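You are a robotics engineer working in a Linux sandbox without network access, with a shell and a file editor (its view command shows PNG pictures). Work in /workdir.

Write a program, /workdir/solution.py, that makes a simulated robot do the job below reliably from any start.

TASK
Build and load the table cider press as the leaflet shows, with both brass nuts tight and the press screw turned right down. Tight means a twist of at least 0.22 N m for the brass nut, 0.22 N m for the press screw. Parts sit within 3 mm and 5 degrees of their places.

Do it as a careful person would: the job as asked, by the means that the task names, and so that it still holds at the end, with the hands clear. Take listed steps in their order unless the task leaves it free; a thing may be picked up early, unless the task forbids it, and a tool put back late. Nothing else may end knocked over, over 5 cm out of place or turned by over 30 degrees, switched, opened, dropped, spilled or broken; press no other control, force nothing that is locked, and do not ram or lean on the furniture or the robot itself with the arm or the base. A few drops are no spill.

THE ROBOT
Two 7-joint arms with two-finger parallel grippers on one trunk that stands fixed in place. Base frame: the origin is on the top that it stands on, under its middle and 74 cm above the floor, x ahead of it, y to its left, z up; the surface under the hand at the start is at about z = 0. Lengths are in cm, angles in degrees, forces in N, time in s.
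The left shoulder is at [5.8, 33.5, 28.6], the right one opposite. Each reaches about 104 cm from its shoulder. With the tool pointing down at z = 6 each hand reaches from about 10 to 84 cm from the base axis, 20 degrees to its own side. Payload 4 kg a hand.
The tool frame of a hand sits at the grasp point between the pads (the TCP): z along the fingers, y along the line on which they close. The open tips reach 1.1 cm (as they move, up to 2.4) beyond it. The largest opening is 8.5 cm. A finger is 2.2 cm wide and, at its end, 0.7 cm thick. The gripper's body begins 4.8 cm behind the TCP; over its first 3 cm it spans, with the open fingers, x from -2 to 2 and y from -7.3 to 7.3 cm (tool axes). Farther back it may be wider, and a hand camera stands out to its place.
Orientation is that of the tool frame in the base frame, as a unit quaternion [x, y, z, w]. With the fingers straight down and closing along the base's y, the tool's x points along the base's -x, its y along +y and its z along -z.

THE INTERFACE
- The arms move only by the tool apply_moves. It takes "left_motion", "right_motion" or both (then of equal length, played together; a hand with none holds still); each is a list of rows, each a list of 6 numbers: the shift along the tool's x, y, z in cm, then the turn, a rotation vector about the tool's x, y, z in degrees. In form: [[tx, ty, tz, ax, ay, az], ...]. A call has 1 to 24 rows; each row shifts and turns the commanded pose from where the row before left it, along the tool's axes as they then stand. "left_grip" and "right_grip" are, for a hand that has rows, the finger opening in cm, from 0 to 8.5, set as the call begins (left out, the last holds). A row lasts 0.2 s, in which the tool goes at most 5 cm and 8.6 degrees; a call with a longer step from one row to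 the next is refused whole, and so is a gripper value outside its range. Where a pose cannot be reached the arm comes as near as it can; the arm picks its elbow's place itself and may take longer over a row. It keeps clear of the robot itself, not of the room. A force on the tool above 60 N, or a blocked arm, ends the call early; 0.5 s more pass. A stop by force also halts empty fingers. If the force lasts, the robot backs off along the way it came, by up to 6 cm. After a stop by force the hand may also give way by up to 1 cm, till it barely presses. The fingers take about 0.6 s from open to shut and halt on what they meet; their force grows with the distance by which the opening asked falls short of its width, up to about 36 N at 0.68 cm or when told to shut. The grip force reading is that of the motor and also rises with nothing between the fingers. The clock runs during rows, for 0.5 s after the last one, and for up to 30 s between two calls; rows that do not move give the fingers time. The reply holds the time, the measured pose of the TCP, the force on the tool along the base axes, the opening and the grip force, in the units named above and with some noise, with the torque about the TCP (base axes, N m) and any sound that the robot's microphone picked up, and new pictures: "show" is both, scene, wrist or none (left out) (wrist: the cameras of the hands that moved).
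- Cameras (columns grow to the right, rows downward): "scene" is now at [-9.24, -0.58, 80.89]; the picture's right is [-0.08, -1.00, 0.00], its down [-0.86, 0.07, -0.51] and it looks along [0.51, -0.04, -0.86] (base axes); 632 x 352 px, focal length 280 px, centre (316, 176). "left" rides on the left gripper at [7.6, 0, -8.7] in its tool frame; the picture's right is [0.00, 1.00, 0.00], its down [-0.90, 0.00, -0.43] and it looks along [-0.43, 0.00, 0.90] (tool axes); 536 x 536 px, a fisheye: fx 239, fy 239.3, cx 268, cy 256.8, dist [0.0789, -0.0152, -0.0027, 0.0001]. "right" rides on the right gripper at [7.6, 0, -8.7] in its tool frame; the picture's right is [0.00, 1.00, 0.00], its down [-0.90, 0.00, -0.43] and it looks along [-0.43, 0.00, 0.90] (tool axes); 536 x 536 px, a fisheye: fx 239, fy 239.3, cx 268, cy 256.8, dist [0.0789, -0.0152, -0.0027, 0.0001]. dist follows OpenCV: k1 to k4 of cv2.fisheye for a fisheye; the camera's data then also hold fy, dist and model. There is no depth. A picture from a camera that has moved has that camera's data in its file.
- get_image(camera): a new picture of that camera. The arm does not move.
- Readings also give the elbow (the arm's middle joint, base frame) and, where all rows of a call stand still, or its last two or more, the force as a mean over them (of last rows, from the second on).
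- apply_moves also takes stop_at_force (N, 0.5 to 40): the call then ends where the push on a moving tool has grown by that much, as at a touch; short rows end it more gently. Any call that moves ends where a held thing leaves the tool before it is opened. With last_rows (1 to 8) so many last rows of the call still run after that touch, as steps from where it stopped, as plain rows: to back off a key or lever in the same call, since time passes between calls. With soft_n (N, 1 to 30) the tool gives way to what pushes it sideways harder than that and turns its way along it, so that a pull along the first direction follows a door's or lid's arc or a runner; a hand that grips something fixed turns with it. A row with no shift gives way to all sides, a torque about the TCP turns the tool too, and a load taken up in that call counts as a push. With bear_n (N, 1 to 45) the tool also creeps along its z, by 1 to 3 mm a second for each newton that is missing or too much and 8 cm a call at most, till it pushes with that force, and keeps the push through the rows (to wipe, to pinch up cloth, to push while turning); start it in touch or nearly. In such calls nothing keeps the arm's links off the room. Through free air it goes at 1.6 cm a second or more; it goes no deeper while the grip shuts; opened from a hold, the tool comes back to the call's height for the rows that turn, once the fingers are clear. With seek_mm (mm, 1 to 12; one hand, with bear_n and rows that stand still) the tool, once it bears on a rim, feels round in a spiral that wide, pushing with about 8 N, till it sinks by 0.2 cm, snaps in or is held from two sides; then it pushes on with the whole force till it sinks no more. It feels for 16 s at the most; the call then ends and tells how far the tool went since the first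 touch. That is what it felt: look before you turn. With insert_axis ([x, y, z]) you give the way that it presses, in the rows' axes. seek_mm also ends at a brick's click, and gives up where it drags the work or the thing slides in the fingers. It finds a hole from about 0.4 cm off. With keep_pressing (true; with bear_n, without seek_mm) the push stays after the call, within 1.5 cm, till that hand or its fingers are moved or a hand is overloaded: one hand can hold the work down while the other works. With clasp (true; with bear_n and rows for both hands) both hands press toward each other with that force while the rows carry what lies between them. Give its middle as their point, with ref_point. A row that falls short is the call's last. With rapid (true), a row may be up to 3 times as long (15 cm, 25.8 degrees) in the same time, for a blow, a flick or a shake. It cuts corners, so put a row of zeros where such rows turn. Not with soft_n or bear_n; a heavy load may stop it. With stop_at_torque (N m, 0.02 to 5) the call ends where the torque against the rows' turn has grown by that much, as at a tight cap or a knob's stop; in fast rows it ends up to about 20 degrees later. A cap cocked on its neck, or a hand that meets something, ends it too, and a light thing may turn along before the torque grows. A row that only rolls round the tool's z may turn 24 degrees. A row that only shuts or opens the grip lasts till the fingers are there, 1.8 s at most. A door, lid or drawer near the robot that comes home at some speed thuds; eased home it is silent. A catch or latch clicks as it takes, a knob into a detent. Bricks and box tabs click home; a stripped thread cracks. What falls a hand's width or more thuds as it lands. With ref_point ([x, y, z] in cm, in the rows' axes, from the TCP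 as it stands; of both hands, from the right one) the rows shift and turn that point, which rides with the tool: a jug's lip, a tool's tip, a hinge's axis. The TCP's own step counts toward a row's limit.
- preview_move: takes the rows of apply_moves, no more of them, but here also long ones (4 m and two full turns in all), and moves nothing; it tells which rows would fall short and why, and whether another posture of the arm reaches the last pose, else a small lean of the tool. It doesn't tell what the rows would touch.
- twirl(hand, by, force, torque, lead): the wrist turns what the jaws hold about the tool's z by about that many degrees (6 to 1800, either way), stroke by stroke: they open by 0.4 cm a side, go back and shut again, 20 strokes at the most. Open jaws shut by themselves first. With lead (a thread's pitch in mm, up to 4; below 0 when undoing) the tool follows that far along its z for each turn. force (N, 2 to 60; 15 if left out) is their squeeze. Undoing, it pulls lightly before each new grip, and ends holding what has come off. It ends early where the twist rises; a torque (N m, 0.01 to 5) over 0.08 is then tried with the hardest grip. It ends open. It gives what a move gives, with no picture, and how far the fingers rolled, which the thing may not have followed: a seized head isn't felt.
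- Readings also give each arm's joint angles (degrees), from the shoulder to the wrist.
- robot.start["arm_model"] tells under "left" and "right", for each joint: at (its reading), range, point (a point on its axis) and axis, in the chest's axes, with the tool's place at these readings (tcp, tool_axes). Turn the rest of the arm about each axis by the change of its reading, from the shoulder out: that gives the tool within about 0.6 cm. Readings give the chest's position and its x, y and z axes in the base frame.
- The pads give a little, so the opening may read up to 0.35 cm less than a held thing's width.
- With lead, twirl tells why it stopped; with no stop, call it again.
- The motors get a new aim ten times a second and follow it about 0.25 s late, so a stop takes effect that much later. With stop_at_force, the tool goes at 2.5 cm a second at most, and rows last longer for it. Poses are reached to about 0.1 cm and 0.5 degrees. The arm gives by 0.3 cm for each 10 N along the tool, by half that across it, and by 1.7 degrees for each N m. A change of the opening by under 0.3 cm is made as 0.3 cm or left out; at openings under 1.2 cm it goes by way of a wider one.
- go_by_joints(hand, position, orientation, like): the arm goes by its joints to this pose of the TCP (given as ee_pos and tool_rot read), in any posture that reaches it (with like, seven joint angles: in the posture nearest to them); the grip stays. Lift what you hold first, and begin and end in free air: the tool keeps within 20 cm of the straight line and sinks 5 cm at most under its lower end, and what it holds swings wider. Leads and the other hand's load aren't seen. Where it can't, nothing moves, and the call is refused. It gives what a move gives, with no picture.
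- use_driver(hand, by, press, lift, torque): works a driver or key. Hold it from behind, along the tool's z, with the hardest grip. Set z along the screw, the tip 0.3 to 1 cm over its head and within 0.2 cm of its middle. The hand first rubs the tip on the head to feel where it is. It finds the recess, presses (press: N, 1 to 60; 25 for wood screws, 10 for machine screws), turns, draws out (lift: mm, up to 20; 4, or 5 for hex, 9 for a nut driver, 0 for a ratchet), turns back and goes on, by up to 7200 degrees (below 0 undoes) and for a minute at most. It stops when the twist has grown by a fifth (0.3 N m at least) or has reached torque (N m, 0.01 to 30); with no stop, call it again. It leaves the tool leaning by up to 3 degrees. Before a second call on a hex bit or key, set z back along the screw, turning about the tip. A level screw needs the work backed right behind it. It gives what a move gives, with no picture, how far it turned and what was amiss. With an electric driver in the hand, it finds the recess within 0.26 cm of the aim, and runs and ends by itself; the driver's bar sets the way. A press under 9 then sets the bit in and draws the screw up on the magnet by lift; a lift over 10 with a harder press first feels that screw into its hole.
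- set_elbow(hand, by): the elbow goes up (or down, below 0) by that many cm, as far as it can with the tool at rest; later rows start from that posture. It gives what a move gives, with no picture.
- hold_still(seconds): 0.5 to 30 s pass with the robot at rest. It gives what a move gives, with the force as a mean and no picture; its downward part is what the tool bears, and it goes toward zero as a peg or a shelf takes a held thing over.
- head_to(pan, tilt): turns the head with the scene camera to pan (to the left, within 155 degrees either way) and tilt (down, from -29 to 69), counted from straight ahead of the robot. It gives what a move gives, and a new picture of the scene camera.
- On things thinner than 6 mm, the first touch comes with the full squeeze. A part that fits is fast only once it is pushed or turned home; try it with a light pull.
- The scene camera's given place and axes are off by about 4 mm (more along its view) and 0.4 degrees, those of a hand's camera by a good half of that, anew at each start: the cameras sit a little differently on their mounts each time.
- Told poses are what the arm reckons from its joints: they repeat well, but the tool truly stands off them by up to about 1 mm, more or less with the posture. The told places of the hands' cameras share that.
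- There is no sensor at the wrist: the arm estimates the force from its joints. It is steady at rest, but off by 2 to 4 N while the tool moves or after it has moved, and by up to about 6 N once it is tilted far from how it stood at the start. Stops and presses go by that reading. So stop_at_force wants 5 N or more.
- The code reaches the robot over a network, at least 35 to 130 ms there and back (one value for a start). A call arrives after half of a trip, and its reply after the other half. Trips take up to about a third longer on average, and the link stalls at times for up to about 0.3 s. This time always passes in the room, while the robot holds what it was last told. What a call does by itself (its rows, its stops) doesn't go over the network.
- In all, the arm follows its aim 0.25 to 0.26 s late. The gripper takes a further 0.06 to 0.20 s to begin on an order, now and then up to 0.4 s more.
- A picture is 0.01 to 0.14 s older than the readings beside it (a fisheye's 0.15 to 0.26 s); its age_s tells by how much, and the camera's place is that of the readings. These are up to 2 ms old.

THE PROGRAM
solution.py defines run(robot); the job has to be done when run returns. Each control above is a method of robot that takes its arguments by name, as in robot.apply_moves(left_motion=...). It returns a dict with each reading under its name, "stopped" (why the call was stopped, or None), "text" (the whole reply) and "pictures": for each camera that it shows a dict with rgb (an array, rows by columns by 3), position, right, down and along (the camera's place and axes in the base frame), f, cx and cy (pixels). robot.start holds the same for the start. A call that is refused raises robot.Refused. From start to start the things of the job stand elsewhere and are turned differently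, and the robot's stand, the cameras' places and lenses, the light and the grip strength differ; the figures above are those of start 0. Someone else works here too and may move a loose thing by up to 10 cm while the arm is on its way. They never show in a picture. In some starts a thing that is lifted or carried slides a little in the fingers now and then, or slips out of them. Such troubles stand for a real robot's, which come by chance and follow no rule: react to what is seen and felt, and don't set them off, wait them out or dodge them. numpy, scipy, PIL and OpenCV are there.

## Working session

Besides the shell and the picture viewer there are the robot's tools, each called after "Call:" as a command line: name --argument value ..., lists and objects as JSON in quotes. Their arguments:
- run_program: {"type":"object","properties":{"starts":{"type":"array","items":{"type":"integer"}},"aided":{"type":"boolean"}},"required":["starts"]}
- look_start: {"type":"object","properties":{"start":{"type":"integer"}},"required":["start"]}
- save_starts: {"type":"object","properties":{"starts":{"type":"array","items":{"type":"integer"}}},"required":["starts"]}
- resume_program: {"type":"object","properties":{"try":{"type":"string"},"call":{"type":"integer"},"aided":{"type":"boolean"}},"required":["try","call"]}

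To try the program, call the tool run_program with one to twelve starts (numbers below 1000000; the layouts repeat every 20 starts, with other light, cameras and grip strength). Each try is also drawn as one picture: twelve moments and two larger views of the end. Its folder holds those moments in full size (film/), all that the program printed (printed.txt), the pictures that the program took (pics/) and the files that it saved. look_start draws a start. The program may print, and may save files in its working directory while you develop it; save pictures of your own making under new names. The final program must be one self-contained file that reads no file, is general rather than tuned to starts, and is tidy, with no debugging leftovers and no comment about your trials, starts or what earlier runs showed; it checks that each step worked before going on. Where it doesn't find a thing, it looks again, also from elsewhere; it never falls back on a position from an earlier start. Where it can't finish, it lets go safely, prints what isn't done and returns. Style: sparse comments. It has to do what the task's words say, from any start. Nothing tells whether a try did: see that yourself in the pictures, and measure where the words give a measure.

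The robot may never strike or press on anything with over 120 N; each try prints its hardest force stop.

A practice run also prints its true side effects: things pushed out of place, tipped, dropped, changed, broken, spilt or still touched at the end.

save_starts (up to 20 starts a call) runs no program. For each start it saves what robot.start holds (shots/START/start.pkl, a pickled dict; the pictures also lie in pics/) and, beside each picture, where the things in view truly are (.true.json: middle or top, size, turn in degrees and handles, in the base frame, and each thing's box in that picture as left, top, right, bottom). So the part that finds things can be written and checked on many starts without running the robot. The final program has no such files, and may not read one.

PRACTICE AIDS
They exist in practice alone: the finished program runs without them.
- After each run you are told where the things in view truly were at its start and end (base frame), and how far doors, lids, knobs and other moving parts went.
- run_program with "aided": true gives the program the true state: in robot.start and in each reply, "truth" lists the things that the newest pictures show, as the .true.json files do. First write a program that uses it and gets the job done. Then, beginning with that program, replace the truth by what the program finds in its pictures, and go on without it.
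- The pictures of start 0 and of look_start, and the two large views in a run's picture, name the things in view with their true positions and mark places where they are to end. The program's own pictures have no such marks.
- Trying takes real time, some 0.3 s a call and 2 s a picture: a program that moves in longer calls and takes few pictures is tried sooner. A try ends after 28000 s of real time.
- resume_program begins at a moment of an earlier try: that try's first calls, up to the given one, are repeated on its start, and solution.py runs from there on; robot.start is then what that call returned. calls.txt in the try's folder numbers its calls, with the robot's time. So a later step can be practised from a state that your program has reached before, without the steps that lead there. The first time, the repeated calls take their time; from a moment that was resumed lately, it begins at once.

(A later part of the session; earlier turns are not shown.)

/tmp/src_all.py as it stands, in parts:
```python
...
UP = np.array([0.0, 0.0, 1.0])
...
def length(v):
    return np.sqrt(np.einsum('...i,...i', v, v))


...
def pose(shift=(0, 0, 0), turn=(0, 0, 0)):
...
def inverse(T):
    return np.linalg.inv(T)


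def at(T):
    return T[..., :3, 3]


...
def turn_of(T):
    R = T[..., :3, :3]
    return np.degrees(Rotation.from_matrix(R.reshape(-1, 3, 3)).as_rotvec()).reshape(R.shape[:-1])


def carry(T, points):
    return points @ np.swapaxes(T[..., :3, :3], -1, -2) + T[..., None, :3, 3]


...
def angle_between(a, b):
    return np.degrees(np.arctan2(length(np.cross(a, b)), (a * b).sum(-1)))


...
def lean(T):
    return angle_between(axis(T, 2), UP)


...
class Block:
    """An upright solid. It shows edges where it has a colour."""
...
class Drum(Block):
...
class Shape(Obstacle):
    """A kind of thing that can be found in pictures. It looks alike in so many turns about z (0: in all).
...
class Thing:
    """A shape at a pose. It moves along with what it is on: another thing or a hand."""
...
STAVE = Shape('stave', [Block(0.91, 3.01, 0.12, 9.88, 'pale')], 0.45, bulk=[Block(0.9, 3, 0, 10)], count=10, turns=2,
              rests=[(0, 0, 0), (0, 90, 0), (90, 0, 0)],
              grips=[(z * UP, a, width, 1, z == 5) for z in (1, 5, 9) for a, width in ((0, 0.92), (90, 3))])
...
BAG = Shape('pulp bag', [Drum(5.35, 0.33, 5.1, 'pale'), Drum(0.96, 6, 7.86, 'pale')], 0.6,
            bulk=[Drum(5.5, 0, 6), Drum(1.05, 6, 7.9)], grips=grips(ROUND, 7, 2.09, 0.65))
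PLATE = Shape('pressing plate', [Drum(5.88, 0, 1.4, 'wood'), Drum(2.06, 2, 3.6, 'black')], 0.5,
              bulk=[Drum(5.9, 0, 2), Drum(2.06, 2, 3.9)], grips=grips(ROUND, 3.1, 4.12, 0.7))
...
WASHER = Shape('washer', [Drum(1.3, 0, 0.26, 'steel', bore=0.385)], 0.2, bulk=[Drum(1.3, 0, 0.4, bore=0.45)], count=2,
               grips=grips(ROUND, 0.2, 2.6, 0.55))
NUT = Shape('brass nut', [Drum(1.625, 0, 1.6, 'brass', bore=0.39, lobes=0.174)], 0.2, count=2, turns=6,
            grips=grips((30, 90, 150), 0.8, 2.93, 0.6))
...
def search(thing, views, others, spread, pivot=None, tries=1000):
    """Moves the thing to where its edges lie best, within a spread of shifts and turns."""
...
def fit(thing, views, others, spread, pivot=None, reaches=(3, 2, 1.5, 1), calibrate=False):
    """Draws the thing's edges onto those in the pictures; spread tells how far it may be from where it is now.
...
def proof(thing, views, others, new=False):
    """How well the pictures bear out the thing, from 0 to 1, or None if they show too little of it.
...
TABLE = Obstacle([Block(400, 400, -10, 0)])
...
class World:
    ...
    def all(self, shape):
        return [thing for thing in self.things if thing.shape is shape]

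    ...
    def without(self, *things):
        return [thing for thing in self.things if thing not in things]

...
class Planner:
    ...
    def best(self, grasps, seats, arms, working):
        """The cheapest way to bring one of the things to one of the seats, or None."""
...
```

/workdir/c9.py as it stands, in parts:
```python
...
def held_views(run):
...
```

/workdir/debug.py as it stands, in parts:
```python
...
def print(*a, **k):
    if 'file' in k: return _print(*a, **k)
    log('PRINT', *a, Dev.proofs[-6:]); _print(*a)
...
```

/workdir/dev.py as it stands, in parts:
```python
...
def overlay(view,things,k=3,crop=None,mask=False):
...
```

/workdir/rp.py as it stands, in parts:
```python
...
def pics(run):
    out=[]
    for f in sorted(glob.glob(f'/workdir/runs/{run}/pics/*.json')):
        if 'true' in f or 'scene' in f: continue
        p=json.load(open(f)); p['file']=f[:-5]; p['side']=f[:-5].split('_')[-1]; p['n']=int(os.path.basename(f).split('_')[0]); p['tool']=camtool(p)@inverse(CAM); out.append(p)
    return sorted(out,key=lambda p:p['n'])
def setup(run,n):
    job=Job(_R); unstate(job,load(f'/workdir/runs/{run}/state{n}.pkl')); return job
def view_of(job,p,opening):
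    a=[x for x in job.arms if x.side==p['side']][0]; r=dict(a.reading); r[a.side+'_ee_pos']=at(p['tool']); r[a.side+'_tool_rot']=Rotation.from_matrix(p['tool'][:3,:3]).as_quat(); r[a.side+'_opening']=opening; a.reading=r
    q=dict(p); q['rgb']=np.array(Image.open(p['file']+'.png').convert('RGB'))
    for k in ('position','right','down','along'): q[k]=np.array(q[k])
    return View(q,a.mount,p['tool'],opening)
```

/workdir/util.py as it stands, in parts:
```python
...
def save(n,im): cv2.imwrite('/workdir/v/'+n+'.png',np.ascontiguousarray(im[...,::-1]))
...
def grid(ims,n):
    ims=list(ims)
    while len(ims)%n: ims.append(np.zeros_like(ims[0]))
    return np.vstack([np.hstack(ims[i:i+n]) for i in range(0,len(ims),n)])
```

```bash
cd /workdir; cat c9.py; ls runs/013_start20/pics | head -12; ls runs/013_start20/pics | wc -l; sed -n '/TIGHTEN/,$p' runs/013_start22/log.txt | cut -c1-300 | head -30; grep -h "sight" runs/013_start2[0-3]/log.txt | cut -c1-220 | awk 'NR%4==0' | head -60
```

```text
from rp import *
import re
ims=[]
def picks(run):
    return [(int(m.group(1)),float(m.group(2))) for m in re.finditer(r'\[(\d+) \d+\]  picked ([\d.]+)',open(f'runs/{run}/log.txt').read())]
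def held_views(run):
    "for each pick: job, the pictures taken while held"
    P=pics(run); out=[]; i=0
    for n,o in picks(run):
        job=setup(run,n); L=job.arm.load; stood=job.stood
        G=stood@inverse(L.local)
        while i<len(P) and not (length(at(P[i]['tool'])-at(G)-5*UP)<.8): i+=1
        out.append((n,o,job,P[i],P[i+1:i+3])); i+=1
    return out
if __name__=='__main__':
    for run in ('013_start20','013_start22'):
        H=held_views(run)
        for n,o,job,hov,Q in [H[1],H[3]]+[h for h in H if h[2].arm.load.shape in (WASHER,NUT)][1:3]:
            v=view_of(job,Q[0],o); L=job.arm.load
            k=5 if L.shape is STAVE else 4
            ims.append(cv2.resize(overlay(v,[L],k=k,crop=(L.middle+(2*UP if L.shape is STAVE else 0),640 if k==5 else 400)),(420,420),interpolation=cv2.INTER_AREA))
    save('a',grid(ims,4))
000_left.json
000_left.png
000_right.json
000_right.png
000_scene.json
000_scene.png
007_right.json
007_right.png
011_right.json
011_right.png
014_right.json
014_right.png
362
[461 838] TIGHTEN brass nut [34.84 -0.25 19.9   0.    0.   14.72]
[463 842]    call set_elbow {'by': 20} [34.88 -0.31 26.57] F [0.8, -0.9, 0.6] T [0.15, 0.05, -0.12] o 4.77 j7 -153.9  ['right hand out of reach, approached as far as the arm can: row 1']
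[471 857]    call apply_moves {'bear_n': 6} [34.99 -0.28 22.71] F [1.2, -0.4, 6.9] T [-0.04, 0.03, -0.2] o 2.94 j7 25.7  []
[472 864]    call apply_moves {'bear_n': 6} [34.91 -0.36 22.62] F [-0.3, -4.0, 5.2] T [0.14, -0.07, -0.07] o 2.91 j7 -176.5  []
[477 873]    call apply_moves {'bear_n': 6} [34.97 -0.32 22.61] F [-0.3, 0.1, 5.5] T [-0.13, -0.44, -0.12] o 2.94 j7 -19.6  []
[478 880]    call apply_moves {'bear_n': 6} [34.69 -0.43 23.65] F [2.5, -2.4, -24.1] T [0.76, 0.47, -0.09] o 2.94 j7 -175.1  []
[482 948]    call twirl {'by': 720, 'lead': 1.25, 'torque': 0.33} [34.29  0.43 22.42] F [1.3, 0.4, 1.7] T [-0.01, 0.12, -0.08] o 4.99 j7 5.6  ['fingers rolled: 720.0', 'strokes: 6']
[483 1001]    call twirl {'by': 720, 'lead': 1.25, 'torque': 0.33} [34.34  0.45 22.23] F [0.0, 0.2, 1.9] T [-0.02, 0.04, -0.07] o 4.5 j7 -135.8  ['fingers rolled: 720.0', 'strokes: 5']
[484 1042]    call twirl {'by': 720, 'lead': 1.25, 'torque': 0.33} [34.3   0.44 22.1 ] F [-1.3, 0.7, 2.2] T [-0.05, -0.1, -0.1] o 4.5 j7 -44.7 the twist at the wrist rose to the torque asked for ['fingers rolled: 305.0', 'strokes: 4']
[491 1060] PRINT Trying again: the brass nut is not to be seen [('s nut', 0.66), ('s nut', 0.12)]
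[499 1073] REVIEW (array([34.86, -0.2 ]), 22) missing [] press screw [41.8 18.6  3.2] 0.48 73;
[499 1073] TIGHTEN brass nut [34.17  0.41 20.24  0.    0.01 28.81]
[502 1085]    call set_elbow {'by': 20} [34.22  0.46 26.78] F [1.1, -0.6, 0.1] T [0.13, 0.11, -0.17] o 4.8 j7 -165.7  ['right hand out of reach, approached as far as the arm can: row 1']
[510 1099]    call apply_moves {'bear_n': 6} [34.32  0.46 22.02] F [1.5, -3.4, 6.5] T [0.17, -0.1, -0.28] o 2.94 j7 -5.0  []
[511 1106]    call apply_moves {'bear_n': 6} [34.16  0.47 21.22] F [-1.2, -0.6, 5.3] T [-0.06, 0.24, -0.11] o 3.19 j7 -176.8  []
[516 1116]    call apply_moves {'bear_n': 6} [34.27  0.42 21.87] F [2.0, -2.2, 4.9] T [0.21, 0.01, -0.29] o 3.19 j7 -27.8  []
[517 1122]    call apply_moves {'bear_n': 6} [34.83  0.19 21.3 ] F [10.8, -2.2, 5.3] T [-0.35, -0.26, 0.02] o 2.33 j7 -176.3  []
[521 1132]    call twirl {'by': 720, 'lead': 1.25, 'torque': 0.33} [34.29  0.28 21.56] F [-0.3, 2.4, 0.9] T [-0.24, 0.02, -0.1] o 0.0 j7 -28.2 the jaws are shut, and hold nothing ['fingers rolled: 0.0', 'strokes: 0']
[525 1143]    call set_elbow {'by': 20} [34.2   0.48 25.91] F [-0.5, 2.3, 1.4] T [-0.31, -0.1, -0.1] o 4.77 j7 164.1  ['right hand out of reach, approached as far as the arm can: row 1']
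[528 1151] PRINT Trying again: the brass nut is not to be seen [('s nut', 0.67), ('s nut', 0.03)]
[536 1166] REVIEW (array([34.34,  0.48]), 22) missing [] press screw [41.7 18.7  3.2] 0.48 73;
[536 1166] TIGHTEN brass nut [38.83 -0.83 20.43  0.    0.02 29.68]
[539 1178]    call set_elbow {'by': 20} [38.89 -0.91 27.06] F [1.0, -1.0, 0.7] T [0.21, 0.23, -0.19] o 4.77 j7 -146.2  ['right hand out of reach, approached as far as the arm can: row 1']
[547 1193]    call apply_moves {'bear_n': 6} [38.8  -0.86 21.99] F [-0.2, -0.1, 6.8] T [-0.18, 0.07, 0.21] o 2.94 j7 43.7  []
[548 1199]    call apply_moves {'bear_n': 6} [38.85 -0.79 21.17] F [0.1, 0.7, 7.3] T [-0.06, 0.01, -0.02] o 2.91 j7 -171.8  []
[553 1209]    call apply_moves {'bear_n': 6} [38.77 -0.82 21.79] F [2.5, 0.8, 5.2] T [-0.18, -0.16, -0.06] o 2.94 j7 2.2  []
[554 1216]    call apply_moves {'bear_n': 6} [38.25 -0.29 21.21] F [-5.8, 8.6, 5.2] T [-0.07, 0.05, -0.05] o 2.91 j7 -176.7  []
[558 1235]    call twirl {'by': 720, 'lead': 1.25, 'torque': 0.33} [38.4  -0.74 21.8 ] F [-0.6, 1.9, 2.2] T [-0.2, -0.15, -0.11] o 4.5 j7 -0.3 the twist at the wrist rose to the torque asked for ['fingers rolled: 2.0', 'strokes: 2']
[565 1252] PRINT Trying again: the brass nut is not to be seen [('s nut', 0.7), ('s nut', 0.23)]
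[567 1258]    call set_elbow {'by': 20} [54.09 -6.17 22.33] F [0.0, 0.5, 0.5] T [-0.06, -0.01, -0.07] o 4.77 j7 112.2  ['right hand out of reach, approached as far as the arm can: row 1']
[74 162]  sight hold [-0.29  0.66  0.06] [0.13 0.05 0.  ] seat [-0.    0.01  0.  ] [('stave', 0.56), (' ring', 0.72)] err [-0.07 -0.04  0.07] lean 0.8/1
[115 234]  sight hold [-0.26  0.12  0.08] [ 0.01  0.05 -0.  ] seat [0.02 0.01 0.  ] [('stave', 0.83), (' ring', 0.79)] err [-0.07 -0.15 -0.04] lean 0.1/0
[155 301]  sight hold [ 0.07  1.38 -0.03] [ 0.06 -0.01 -0.01] seat [0.03 0.   0.  ] [('stave', 0.6), (' ring', 0.87)] err [-0.14 -0.1   0.01] lean 1.4/0
[193 368]  sight hold [ 0.05  0.19 -0.12] [-0.01 -0.02 -0.01] seat [-0.01  0.    0.  ] [('stave', 0.7), (' ring', 0.74)] err [ 0.01 -0.06 -0.02] lean 0.2/0
[233 441]  sight hold [-0.21 -0.42  0.03] [-0.05  0.03  0.03] seat [-0.   -0.02 -0.  ] [('stave', 0.69), (' ring', 0.67)] err [ 0.07 -0.27 -0.13] lean 0.3/2
[273 522]  sight hold [ 0.   -0.14  0.09] [-0.05  0.03  0.  ] seat [0. 0. 0.] [(' hoop', 0.69)] err [-0.07 -0.01  0.08] lean 0.4/0
[328 611]  sight hold [-0.11 -0.12 -0.  ] [ 0.    0.01 -0.  ] seat [0.03 0.02 0.  ] [('p bag', 0.46), ('p bag', 0.45), ('p bag', 0.46), ('base', 0.62)] err [ 0.04 -0.04 -0.03] lean 0.4/0
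[368 682]  sight hold [0.25 0.57 0.27] [-0.11  0.04 -0.04] seat [-0.02 -0.01  0.  ] [('beam', 0.68), ('base', None)] err [ 0.05 -0.11  0.09] lean 0.9/0
[407 753]  sight hold [-0.02 -3.43 -0.  ] [-0.09 -0.01 -0.  ] seat [ 0.01  0.06 -0.  ] [('asher', 0.51), ('base', 0.62)] err [-0.15 -0.03  0.  ] lean 3.4/1
[436 796]  sight hold [ 0.15  0.91 -0.02] [0.01 0.02 0.01] seat [-0.05 -0.02 -0.  ] [('s nut', 0.59), ('base', 0.62)] 
[55 132]  sight hold [-0.11  0.   -0.01] [-0.01  0.02  0.02] seat [ 0.   -0.01  0.  ] [(' ring', 0.92), ('base', 0.66)] err [ 0.   -0.05 -0.03] lean 0.3/0
[95 205]  sight hold [-0.06  0.06  0.02] [-0.01  0.   -0.  ] seat [-0.02  0.01 -0.  ] [('stave', 0.85), (' ring', 0.65)] err [-0.02  0.07 -0.05] lean 0.4/1
[135 278]  sight hold [ 0.19  0.33 -0.05] [ 0.06 -0.04 -0.  ] seat [-0.02  0.    0.  ] [('stave', 0.65), (' ring', 0.78)] err [-0.03  0.07  0.03] lean 0.4/1
[173 347]  sight hold [-0.01  0.12 -0.  ] [ 0.01  0.   -0.  ] seat [-0.    0.01 -0.  ] [('stave', 0.38), ('stave', 0.33), ('stave', 0.35), (' ring', 0.82)] err [-0.06  0.02 -0.01] lean 0.5/1
[213 423]  sight hold [-0.1  -0.11  0.07] [-0.05  0.02 -0.  ] seat [-0.02  0.02  0.  ] [('stave', 0.77), (' ring', 0.87)] err [0.03 0.07 0.01] lean 0.3/0
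[257 505]  sight hold [-0.06  1.62 -0.02] [ 0.25  0.01 -0.01] seat [ 0.04  0.2  -0.  ] [('stave', 0.6), (' ring', 0.73)] err [ 0.12  0.3  -0.05] lean 1.4/1
[281 568]  sight hold [ 0.59  0.82 -0.1 ] [ 0.2  -0.1  -0.01] seat [ 0.01 -0.09 -0.  ] [('stave', 0.64), (' ring', 0.64)] err [0.17 0.7  0.19] lean 1.0/6
[70 160]  sight hold [ 0.19  0.02 -0.01] [-0.02 -0.04 -0.  ] seat [-0.03 -0.    0.  ] [('stave', 0.44), ('stave', 0.16), ('stave', 0.32), (' ring', 0.89)] err [ 0.04 -0.04 -0.02] lean 0.3/1
[114 234]  sight hold [-0.31  1.29  0.25] [ 0.05  0.07 -0.01] seat [-0.06  0.1   0.  ] [('stave', 0.84), (' ring', 0.87)] err [-0.09  0.04 -0.04] lean 1.2/0
[152 300]  sight hold [ 0.22 -0.71  0.38] [-0.02  0.    0.  ] seat [-0.06 -0.01  0.  ] [('stave', 0.75), (' ring', 0.74)] err [-0.01 -0.02  0.07] lean 0.6/0
[190 370]  sight hold [0.79 2.41 0.25] [ 0.49 -0.11  0.08] seat [ 0. -0.  0.] [('stave', 0.35), ('stave', 0.39), ('stave', 0.38), (' ring', 0.81)] err [-0.02  0.21  0.05] lean 2.3/0
[218 418]  sight hold [0.1  0.04 0.08] [-0.03 -0.   -0.  ] seat [-0.01 -0.03  0.  ] [('stave', 0.88), (' ring', 0.83)] err [-0.1   0.04 -0.09] lean 0.2/0
[257 489]  sight hold [ 0.1  -0.16  0.25] [0.02 0.02 0.01] seat [ 0.03  0.01 -0.  ] [('stave', 0.74), (' ring', 0.74)] err [-0.05  0.   -0.12] lean 0.2/1
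[301 564]  sight hold [ 0.08 -0.21  0.07] [-0.04  0.    0.01] seat [-0.   -0.03 -0.  ] [(' hoop', 0.68), (' ring', 0.7)] err [-0.01  0.07 -0.09] lean 0.2/0
[341 637]  sight hold [ 0.32 -0.02  0.  ] [-0.02 -0.02 -0.  ] seat [ 0.07  0.05 -0.  ] [('plate', 0.71), (' hoop', 0.49)] err [-0.08  0.08 -0.  ] lean 0.1/0
[380 708]  sight hold [-0.08 -1.81 -0.  ] [-0.07  0.01 -0.  ] seat [0.03 0.02 0.  ] [('asher', 0.53), ('base', 0.69)] err [  9.78 -34.04  20.26] lean 1.6/0
[418 772]  sight hold [-0.03  2.58 -0.02] [0.12 0.01 0.02] seat [ 0.05  0.03 -0.  ] [('s nut', 0.47), ('base', 0.6)] 
[452 822]  sight hold [0.02 0.7  0.02] [ 0.19 -0.01  0.02] seat [-0.02 -0.01 -0.  ] [('s nut', 0.56), ('base', 0.63)] 
[73 172]  sight hold [-0.    0.54  0.  ] [ 0.03  0.02 -0.  ] seat [ 0.  0. -0.] [('stave', 0.87), (' ring', 0.73)] err [-0.04  0.06 -0.07] lean 0.5/0
[112 245]  sight hold [ 0.2   0.12 -0.03] [ 0.02 -0.03  0.  ] seat [-0.01 -0.01 -0.  ] [('stave', 0.53), (' ring', 0.69)] err [0.02 0.02 0.03] lean 0.2/0
[150 312]  sight hold [ 0.1  -0.03 -0.12] [ 0.03 -0.03  0.  ] seat [0.   0.01 0.  ] [('stave', 0.73), (' ring', 0.69)] err [0.03 0.04 0.05] lean 0.4/0
[197 393]  sight hold [-0.03  0.07  0.15] [0.02 0.02 0.  ] seat [ 0.06 -0.05 -0.  ] [('stave', 0.51), (' ring', 0.74)] err [0.04 0.08 0.03] lean 0.2/0
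[238 473]  sight hold [0.17 0.02 0.33] [-0.07  0.02 -0.  ] seat [ 0.08  0.05 -0.  ] [('stave', 0.82), (' ring', 0.85)] err [0.03 0.02 0.02] lean 0.2/0
[263 536]  sight hold [ 1.59 -2.84 -0.24] [-0.32 -0.25  0.11] seat [ 0.26 -0.13  0.  ] [('stave', 0.45), ('stave', 0.45), ('stave', 0.45), (' ring', 0.75)] err [-0.31  0.62  0.21] lean 3.3/9
[303 617]  sight hold [-0.07  0.12  0.28] [0.06 0.04 0.  ] seat [ 0.05 -0.09 -0.  ] [('stave', 0.31), ('stave', 0.31), ('stave', 0.29), (' ring', 0.81)] err [-0.04  0.14 -0.05] lean 0.3/0
```

```bash
cd /workdir; cat > c10.py <<'E'
from c9 import *
ims=[]
H=held_views('013_start20')
for n,o,job,hov,Q in H[1:9]:
    L=job.arm.load; v=view_of(job,hov,4); t=Thing(STAVE,job.stood)
    top=max(carry(t.T,np.array([[0,0,0],[0,0,10.]])),key=lambda p:p[2])
    ims.append(overlay(v,[],k=6,crop=(top,420)))
save('a',grid(ims,4))
E
OMP_NUM_THREADS=1 python3 c10.py
```

```text
Traceback (most recent call last):
  File "/workdir/c10.py", line 7, in <module>
    ims.append(overlay(v,[],k=6,crop=(top,420)))
               ~~~~~~~^^^^^^^^^^^^^^^^^^^^^^^^^
  File "/workdir/dev.py", line 14, in overlay
    im=cv2.resize(im.clip(0,255).astype('u1'),None,fx=k,fy=k,interpolation=cv2.INTER_CUBIC); so=Solids(things)
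                                                                                                ~~~~~~^^^^^^^^
  File "/tmp/src_all.py", line 282, in __init__
    table = np.vstack(tables)
ValueError: need at least one array to concatenate
```

View /workdir/v/a.png

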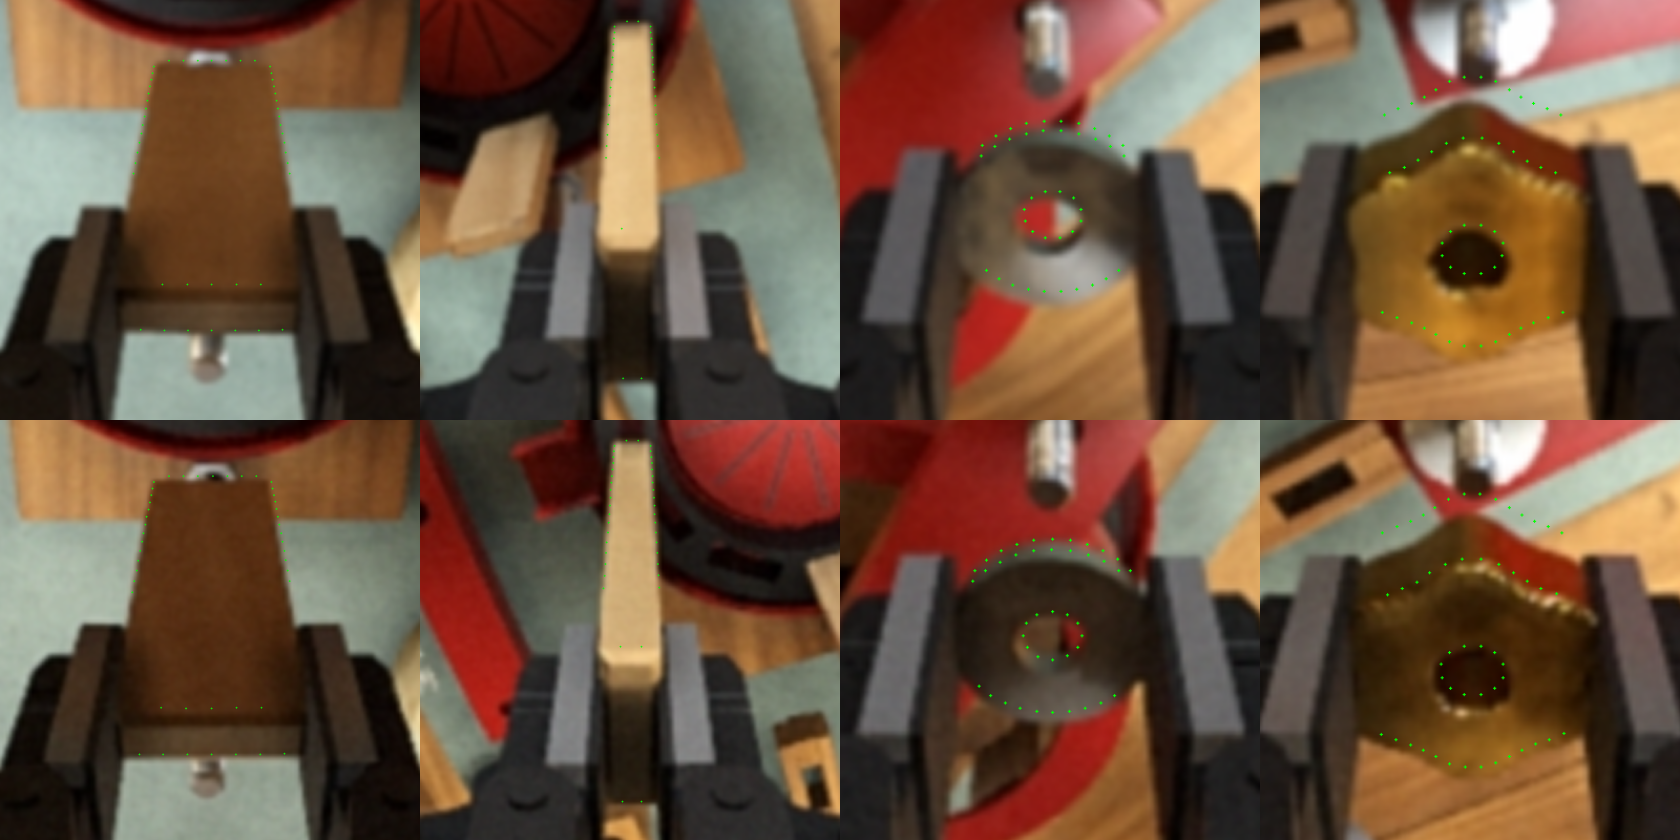

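```bash
cd /workdir; cat > c10.py <<'E'
from c9 import *
ims=[]
H=held_views('013_start20')
TB=Thing(TABLE,pose())
for n,o,job,hov,Q in H[1:5]:
    L=job.arm.load; v=view_of(job,hov,4); t=Thing(STAVE,job.stood)
    top=max(carry(t.T,np.array([[0,0,0],[0,0,10.]])),key=lambda p:p[2])
    ims.append(overlay(v,[TB],k=6,crop=(top,420)))
# most oblique close views of nuts and washers
P=pics('013_start20'); job=setup('013_start20',H[1][0])
for sh in NUT,WASHER:
    c=[]
    for p in P:
        if p['n']>380: continue
        for t in job.world.all(sh):
            d=t.middle-p['position']; el=angle_between(d,-UP); 
            if angle_between(d,np.array(p['along']))<55: c.append((length(d)/max(.01,np.sin(np.radians(el)))**1.5,p,t))
    c.sort(key=lambda x:x[0])
    for _,p,t in c[:4]:
        print(p['n'],length(t.middle-p['position']),angle_between(t.middle-p['position'],-UP))
        ims.append(overlay(view_of(job,p,4),[TB],k=8,crop=(t.middle,420)))
save('a',grid(ims,4))
E
OMP_NUM_THREADS=1 python3 c10.py
```

```text
261 28.870753927905483 48.02217470803879
283 27.918836995368547 46.23931766805427
261 26.81868429853079 43.94383488587057
294 38.15118290847032 58.57735946805488
261 29.230064361562608 49.17287399805931
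283 31.544943785995258 52.71340194323867
261 33.6182090493249 55.358351126695894
283 27.15535837890817 45.273086230781075
```

View /workdir/v/a.png

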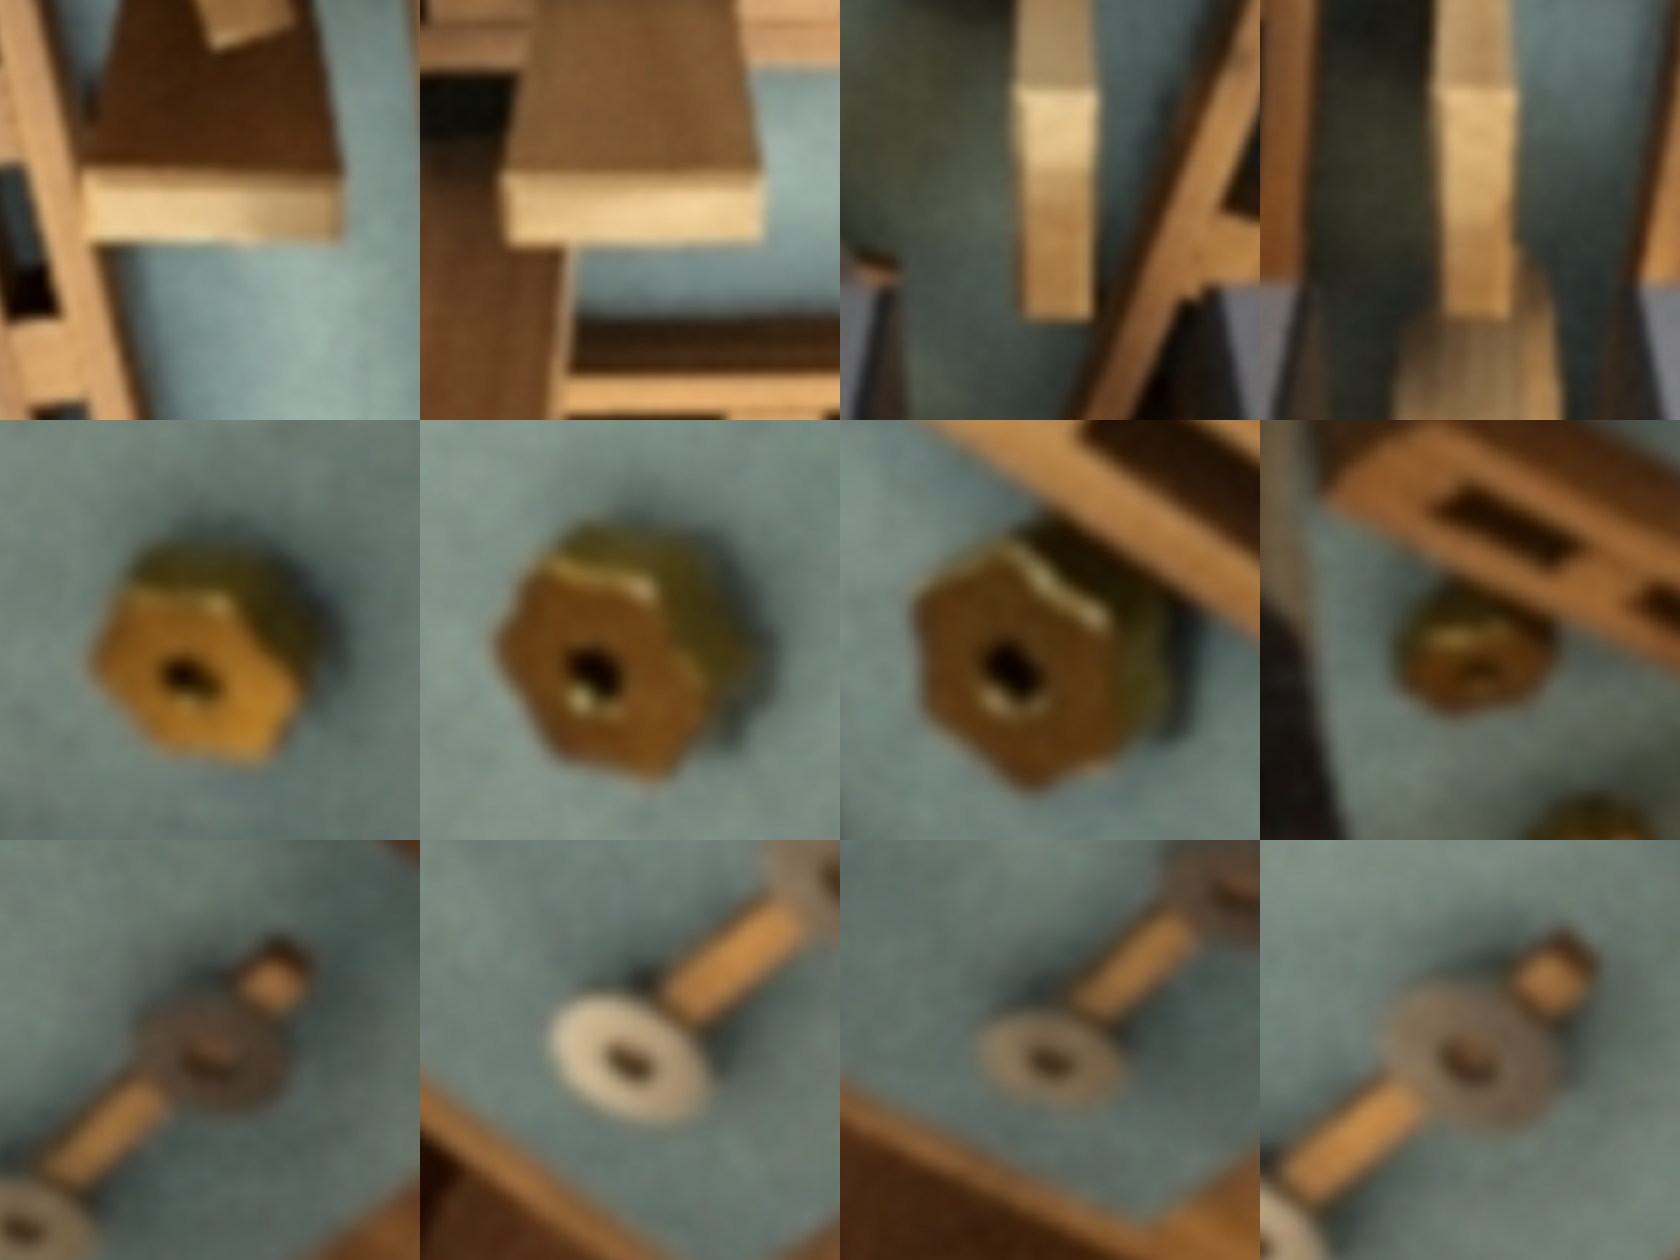

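```bash
cd /workdir; cat > c11.py <<'E'
from c9 import *
import sys
D=[]
for run in ('013_start20','013_start21','013_start22','013_start23'):
    for n,o,job,hov,Q in held_views(run):
        L=job.arm.load
        if L.shape in (STAVE,NUT,WASHER,BAG,PLATE) and Q:
            hv=view_of(job,hov,o+1.8); v=view_of(job,Q[0],o)
            D.append((L.shape.name,run,n,o,hv,job.stood,v,L.T,job.arm.T,[Thing(t.shape,t.T) for t in job.world.without(L)]))
def score(shape,name,lim=14):
    s=[]
    for nm,run,n,o,hv,stood,v,T,tool,others in [d for d in D if d[0]==name][::max(1,sum(d[0]==name for d in D)//lim)]:
        t=Thing(shape,stood); fit(t,[hv],others,[.1,.1,0,0,0,3],reaches=(2,1)); a=proof(t,[hv],others) or 0
        t=Thing(shape,T@inverse(stood)@t.T); fit(t,[v],others,[.04,.03,.02,.3,.5,.3],tool@pose((0,0,1.5)),reaches=(2,1)); s.append((a,proof(t,[v],others) or 0))
    return np.array(s)
def opt(name,make,p,steps):
    p=np.array(p,float); best=score(make(*p),name); print(name,p,best.mean(0))
    for k in (1,1,.5):
        for i,st in enumerate(steps):
            for sg in (1,-1):
                while True:
                    q=p.copy(); q[i]+=sg*st*k; s=score(make(*q),name)
                    if s.mean()>best.mean()+.002: p,best=q,s
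                    else: break
        print(name,np.round(p,3).tolist(),best.mean(0),flush=True)
    print(best.T)
if sys.argv[1]=='a':
    opt('brass nut',lambda lo,hi,r,lb,b:Shape('n',[Drum(r,lo,hi,'brass',bore=b,lobes=lb)],.2),[.4,1.7,1.625,.174,.39],[.1,.06,.03,.03,.03])
    opt('washer',lambda lo,hi,r,b:Shape('n',[Drum(r,lo,hi,'steel',bore=b)],.2),[0,.38,1.3,.4],[.04,.04,.03,.03])
    opt('pulp bag',lambda r,lo,hi,r2,lo2,hi2:Shape('n',[Drum(r,lo,hi,'pale'),Drum(r2,lo2,hi2,'pale')],.6),[5.35,.33,5.1,.96,6,7.86],[.06,.15,.15,.04,.15,.08])
else:
    print(score(STAVE,'stave').mean(0))
    opt('stave',lambda c,d1,d2,e,a,b:Shape('n',[Block(a,b,c,10-c,'pale'),Block(a-2*d1,b-2*d2,e,10-e,'pale')],.3),[.35,.1,.15,0,.9,3],[.08,.04,.05,.04,.02,.03])
    opt('stave',lambda c,a,b:Shape('n',[Block(a,b,c,10-c,'pale')],.3),[.12,.9,3],[.06,.02,.03])
E
(OMP_NUM_THREADS=1 python3 c11.py a > /tmp/a.txt 2>&1 &  OMP_NUM_THREADS=1 python3 c11.py b > /tmp/b.txt 2>&1; wait); cat /tmp/a.txt /tmp/b.txt
```

```text
brass nut [0.4  1.7  1.62 0.17 0.39] [0.76 0.22]
brass nut [0.6, 1.76, 1.625, 0.174, 0.48] [0.83 0.45]
brass nut [0.6, 1.76, 1.625, 0.174, 0.48] [0.83 0.45]
brass nut [0.6, 1.76, 1.625, 0.174, 0.48] [0.83 0.45]
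[[0.86 0.84 0.82 0.82]
 [0.5  0.07 0.8  0.45]]
washer [0.   0.38 1.3  0.4 ] [0.82 0.44]
washer [0.2, 0.38, 1.33, 0.37] [0.92 0.53]
washer [0.28, 0.38, 1.33, 0.37] [0.95 0.54]
washer [0.28, 0.38, 1.33, 0.37] [0.95 0.54]
[[0.97 0.97 0.92 0.93]
 [0.58 0.52 0.6  0.45]]
pulp bag [5.35 0.33 5.1  0.96 6.   7.86] [0.6  0.24]
pulp bag [5.41, 0.18, 5.1, 0.96, 6.0, 7.86] [0.57 0.31]
pulp bag [5.41, 0.18, 5.1, 0.96, 6.0, 7.86] [0.57 0.31]
pulp bag [5.38, 0.18, 5.1, 0.94, 6.0, 7.86] [0.63 0.28]
[[0.62 0.65 0.62]
 [0.02 0.41 0.41]]
[0.83 0.54]
stave [0.35 0.1  0.15 0.   0.9  3.  ] [0.7  0.47]
stave [0.27, 0.14, 0.15, 0.0, 0.9, 3.0] [0.76 0.46]
stave [0.19, 0.14, 0.2, 0.0, 0.92, 3.0] [0.77 0.5 ]
stave [0.19, 0.14, 0.175, 0.0, 0.92, 3.0] [0.78 0.51]
[[0.88 0.79 0.77 0.73 0.71 0.8  0.82 0.78 0.76 0.79 0.81 0.78 0.78 0.46 0.8  0.92 0.86 0.85 0.82 0.77]
 [0.42 0.43 0.32 0.54 0.44 0.42 0.3  0.43 0.3  0.51 0.35 0.51 0.47 0.21 0.48 0.89 0.8  0.84 0.73 0.85]]
stave [0.12 0.9  3.  ] [0.83 0.55]
stave [0.18, 0.94, 3.0] [0.83 0.59]
stave [0.18, 0.94, 3.0] [0.83 0.59]
stave [0.18, 0.94, 3.0] [0.83 0.59]
[[0.88 0.86 0.85 0.74 0.76 0.79 0.84 0.87 0.9  0.82 0.83 0.83 0.89 0.55 0.86 0.94 0.9  0.89 0.86 0.83]
 [0.32 0.7  0.42 0.62 0.43 0.34 0.47 0.65 0.39 0.74 0.25 0.62 0.68 0.45 0.63 0.89 0.8  0.81 0.8  0.73]]
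```

```bash
cd /workdir; cat > c12.py <<'E'
from c9 import *
import sys
NEW={NUT:Shape('n',[Drum(1.625,.55,1.76,'brass',bore=.45,lobes=.174)],.2),WASHER:Shape('n',[Drum(1.32,.1,.38,'steel',bore=.385)],.2),STAVE:Shape('n',[Block(.93,3,.17,9.83,'pale')],.3)}
ims=[]
for run in ('013_start20','013_start21','013_start22','013_start23'):
    for n,o,job,hov,Q in held_views(run):
        L=job.arm.load
        if Q:
            hv=view_of(job,hov,o+1.8); v=view_of(job,Q[0],o); others=job.world.without(L); sh=NEW.get(L.shape,L.shape)
            t=Thing(sh,job.stood); fit(t,[hv],others,[.1,.1,0,0,0,3],reaches=(2,1)); a=proof(t,[hv],others) or 0
            T0=L.T@inverse(job.stood)@t.T; t=Thing(sh,T0); piv=job.arm.T@pose((0,0,1.5)); p0=proof(t,[v],others) or 0
            search(t,[v],others,[.3,.1,1,0,0,0],piv,400); fit(t,[v],others,[.1,.05,.1,.2,.3,.3],piv,reaches=(2,1,1)); d=inverse(piv)@t.T@inverse(T0)@piv
            print(run[-2:],n,job.arm.side[0],L.shape.name[-5:],o,'tilt %.0f'%(180-lean(job.arm.T)),at(d),turn_of(d),'%.2f %.2f %.2f'%(a,p0,proof(t,[v],others) or 0))
            if L.shape in (NUT,WASHER): ims.append(cv2.resize(overlay(v,[Thing(sh,T0)],k=4,crop=(L.middle,400)),(400,400)))
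save('a',grid(ims,4))
E
OMP_NUM_THREADS=1 python3 c12.py
```

```text
20 50 r  ring 2.39 tilt 0 [-0.11 -0.05 -0.06] [ 0.07 -0.03 -0.28] 0.87 0.21 0.91
20 69 r stave 2.99 tilt 0 [-0.22 -0.02  0.16] [-0.01  0.19 -0.01] 0.89 0.24 0.34
20 89 r stave 2.99 tilt 0 [-0.22 -0.1   0.18] [0.03 0.25 0.  ] 0.73 0.19 0.69
20 110 r stave 0.87 tilt 0 [-0.16 -0.06  0.27] [ 0.02  0.1  -0.01] 0.85 0.45 0.54
20 130 r stave 0.87 tilt 0 [-0.2  -0.06  0.2 ] [ 0.04  0.05 -0.02] 0.79 0.26 0.59
20 150 r stave 0.87 tilt 0 [-0.32 -0.04  0.7 ] [ 0.04  0.06 -0.02] 0.84 0.39 0.67
20 169 r stave 0.87 tilt 0 [-0.24 -0.06  0.67] [-0.01  0.    0.  ] 0.78 0.32 0.58
20 188 r stave 0.87 tilt 12 [-0.29 -0.06  0.81] [-0.    0.07  0.01] 0.75 0.39 0.59
20 208 l stave 0.87 tilt 1 [-0.01 -0.13 -0.07] [0.01 0.01 0.  ] 0.72 0.27 0.31
20 227 l stave 0.92 tilt 24 [-0.28 -0.04  0.53] [ 0.04 -0.02 -0.06] 0.78 0.39 0.59
20 248 l stave 0.92 tilt 24 [-0.27 -0.03  0.27] [-0.02  0.01 -0.  ] 0.83 0.26 0.35
20 269 r  hoop 1.77 tilt 0 [-0.04  0.03 -0.07] [-0.09 -0.07  0.03] 0.81 0.39 0.64
20 290 r  hoop 1.79 tilt 1 [-0.16  0.05 -0.25] [0.08 0.01 0.  ] 0.84 0.21 0.64
20 309 r p bag 2.16 tilt 0 [ 0.15 -0.1  -0.45] [-0.  0.  0.] 0.59 0.03 0.03
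20 326 r p bag 2.21 tilt 0 [-0.11 -0.01 -0.05] [ 0.   -0.02  0.  ] 0.59 0.14 0.45
20 346 r plate 4.21 tilt 1 [-0.02 -0.07 -0.05] [ 0.03 -0.03  0.  ] 0.60 0.44 0.56
20 366 r beam 3.4 tilt 0 [-0.21 -0.05 -0.15] [-0.    0.08  0.17] 0.61 0.29 0.70
20 385 r asher 2.53 tilt 0 [-0.03 -0.06 -0.15] [ 0.   -0.01  0.  ] 0.88 0.42 0.56
20 404 r asher 2.48 tilt 0 [-0.19 -0.03  0.08] [ 0. -0.  0.] 0.89 0.32 0.47
20 425 r s nut 2.92 tilt 0 [-0.03 -0.03 -0.22] [ 0.    0.01 -0.  ] 0.89 0.17 0.66
20 453 r s nut 2.92 tilt 0 [-0.25 -0.08 -0.04] [-0. -0.  0.] 0.85 0.10 0.73
21 49 r  ring 2.4 tilt 0 [-0.07 -0.04  0.01] [ 0.03  0.15 -0.44] 0.87 0.40 0.89
21 69 r stave 3.0 tilt 0 [-0.17 -0.02  0.23] [0.02 0.13 0.  ] 0.79 0.35 0.31
21 88 r stave 3.0 tilt 0 [-0.12 -0.02  0.19] [0.02 0.23 0.  ] 0.78 0.80 0.82
21 110 r stave 3.0 tilt 0 [-0.22 -0.06  0.35] [-0.01  0.12 -0.01] 0.84 0.22 0.55
21 130 r stave 3.0 tilt 0 [-0.2  -0.06  0.12] [-0.01  0.11  0.01] 0.85 0.20 0.54
21 149 r stave 0.87 tilt 0 [-0.32 -0.05  0.77] [ 0.01  0.06 -0.02] 0.86 0.51 0.66
21 168 r stave 0.87 tilt 0 [-0.17 -0.05  0.28] [ 0.03  0.02 -0.02] 0.82 0.47 0.59
21 187 r stave 0.87 tilt 0 [-0.22 -0.08  0.15] [ 0.03  0.03 -0.01] 0.90 0.24 0.57
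21 208 l stave 0.87 tilt 0 [-0.2  -0.03  0.2 ] [ 0.01 -0.01 -0.01] 0.79 0.78 0.70
21 227 l stave 0.87 tilt 0 [-0.23 -0.03  0.43] [-0.05 -0.01 -0.  ] 0.83 0.69 0.41
21 255 l stave 0.87 tilt 0 [-0.41 -0.02  0.29] [-0.   -0.   -0.01] 0.83 0.36 0.71
22 46 r  ring 2.39 tilt 1 [-0.07  0.03 -0.08] [-0.03 -0.02 -0.1 ] 0.86 0.21 0.91
22 65 r stave 3.01 tilt 0 [-0.28 -0.04  0.25] [-0.01  0.22  0.01] 0.82 0.17 0.30
22 84 r stave 3.01 tilt 0 [-0.16  0.03 -0.  ] [-0.07  0.22  0.  ] 0.82 0.46 0.81
22 112 r stave 0.93 tilt 0 [-0.16 -0.01  0.14] [ 0.01  0.05 -0.  ] 0.83 0.49 0.60
22 131 r stave 0.93 tilt 0 [-0.14 -0.03  0.07] [0.03 0.06 0.  ] 0.89 0.43 0.83
22 150 r stave 0.87 tilt 0 [-0.21 -0.04  0.27] [ 0.07  0.03 -0.  ] 0.89 0.60 0.61
22 169 r stave 0.93 tilt 12 [-0.16 -0.03  0.35] [0.01 0.04 0.02] 0.77 0.66 0.47
22 188 r stave 0.93 tilt 12 [-0.28 -0.01  0.31] [-0.03  0.02 -0.01] 0.53 0.44 0.30
22 213 r stave 0.87 tilt 11 [-0.15 -0.   -0.11] [-0.   -0.02 -0.  ] 0.73 0.57 0.53
22 232 r stave 0.87 tilt 11 [-0.29 -0.03  0.75] [ 0.02  0.06 -0.01] 0.86 0.60 0.79
22 251 r stave 0.87 tilt 24 [-0.31 -0.01  1.22] [-0.01  0.07  0.02] 0.76 0.59 0.28
22 271 r  hoop 1.77 tilt 31 [ 0.15 -0.03 -0.15] [-0.02  0.03  0.  ] 0.77 0.17 0.45
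22 296 r  hoop 1.8 tilt 30 [-0.13 -0.06  0.15] [-0.01  0.02  0.03] 0.12 0.13 0.22
22 315 r p bag 2.17 tilt 0 [-0.12 -0.01 -0.06] [-0.01 -0.   -0.  ] 0.62 0.12 0.45
22 335 r plate 4.19 tilt 0 [-0.09 -0.03 -0.09] [-0.02 -0.06 -0.  ] 0.64 0.35 0.63
22 355 r beam 3.41 tilt 0 [-0.03 -0.01 -0.07] [-0.    0.12 -0.16] 0.72 0.50 0.59
22 375 r asher 2.6 tilt 0 [-0.09 -0.03 -0.02] [ 0.   -0.02 -0.  ] 0.81 0.39 0.71
22 394 r asher 2.6 tilt 0 [-0.29 -0.11  0.28] [ 0. -0.  0.] 0.81 0.45 0.57
22 413 r s nut 2.94 tilt 0 [ 0.05  0.   -0.17] [0. 0. 0.] 0.82 0.49 0.79
22 441 r s nut 2.91 tilt 0 [-0.35  0.06  0.21] [0. 0. 0.] 0.82 0.23 0.48
23 49 r  ring 2.39 tilt 0 [-0.06 -0.02 -0.06] [-0.02 -0.06  0.12] 0.86 0.40 0.84
23 68 r stave 3.01 tilt 0 [-0.27 -0.07  0.48] [-0.01  0.11 -0.  ] 0.93 0.48 0.84
23 87 r stave 3.01 tilt 0 [-0.23 -0.09  0.44] [0.03 0.03 0.  ] 0.81 0.42 0.65
23 107 r stave 3.01 tilt 0 [-0.28 -0.09  0.42] [0.   0.01 0.  ] 0.90 0.06 0.60
23 126 r stave 0.88 tilt 0 [-0.3  -0.06  0.46] [0.02 0.03 0.01] 0.84 0.25 0.82
23 145 r stave 0.88 tilt 0 [-0.3  -0.06  0.57] [0.02 0.06 0.  ] 0.89 0.44 0.86
23 165 r stave 0.88 tilt 12 [-0.25 -0.04  0.74] [ 0.03  0.07 -0.01] 0.79 0.50 0.81
23 194 r stave 0.88 tilt 12 [-0.3  -0.04  0.52] [0.03 0.07 0.01] 0.86 0.64 0.77
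23 215 l stave 0.88 tilt 1 [-0.23 -0.02  0.44] [-0.03  0.01  0.01] 0.78 0.33 0.20
23 236 r stave 0.88 tilt 12 [-0.3  -0.06  0.71] [ 0.05  0.06 -0.02] 0.83 0.35 0.93
23 297 r stave 0.88 tilt 0 [-0.28  0.08 -1.07] [ 0.   -0.01 -0.  ] 0.86 0.02 0.04
```

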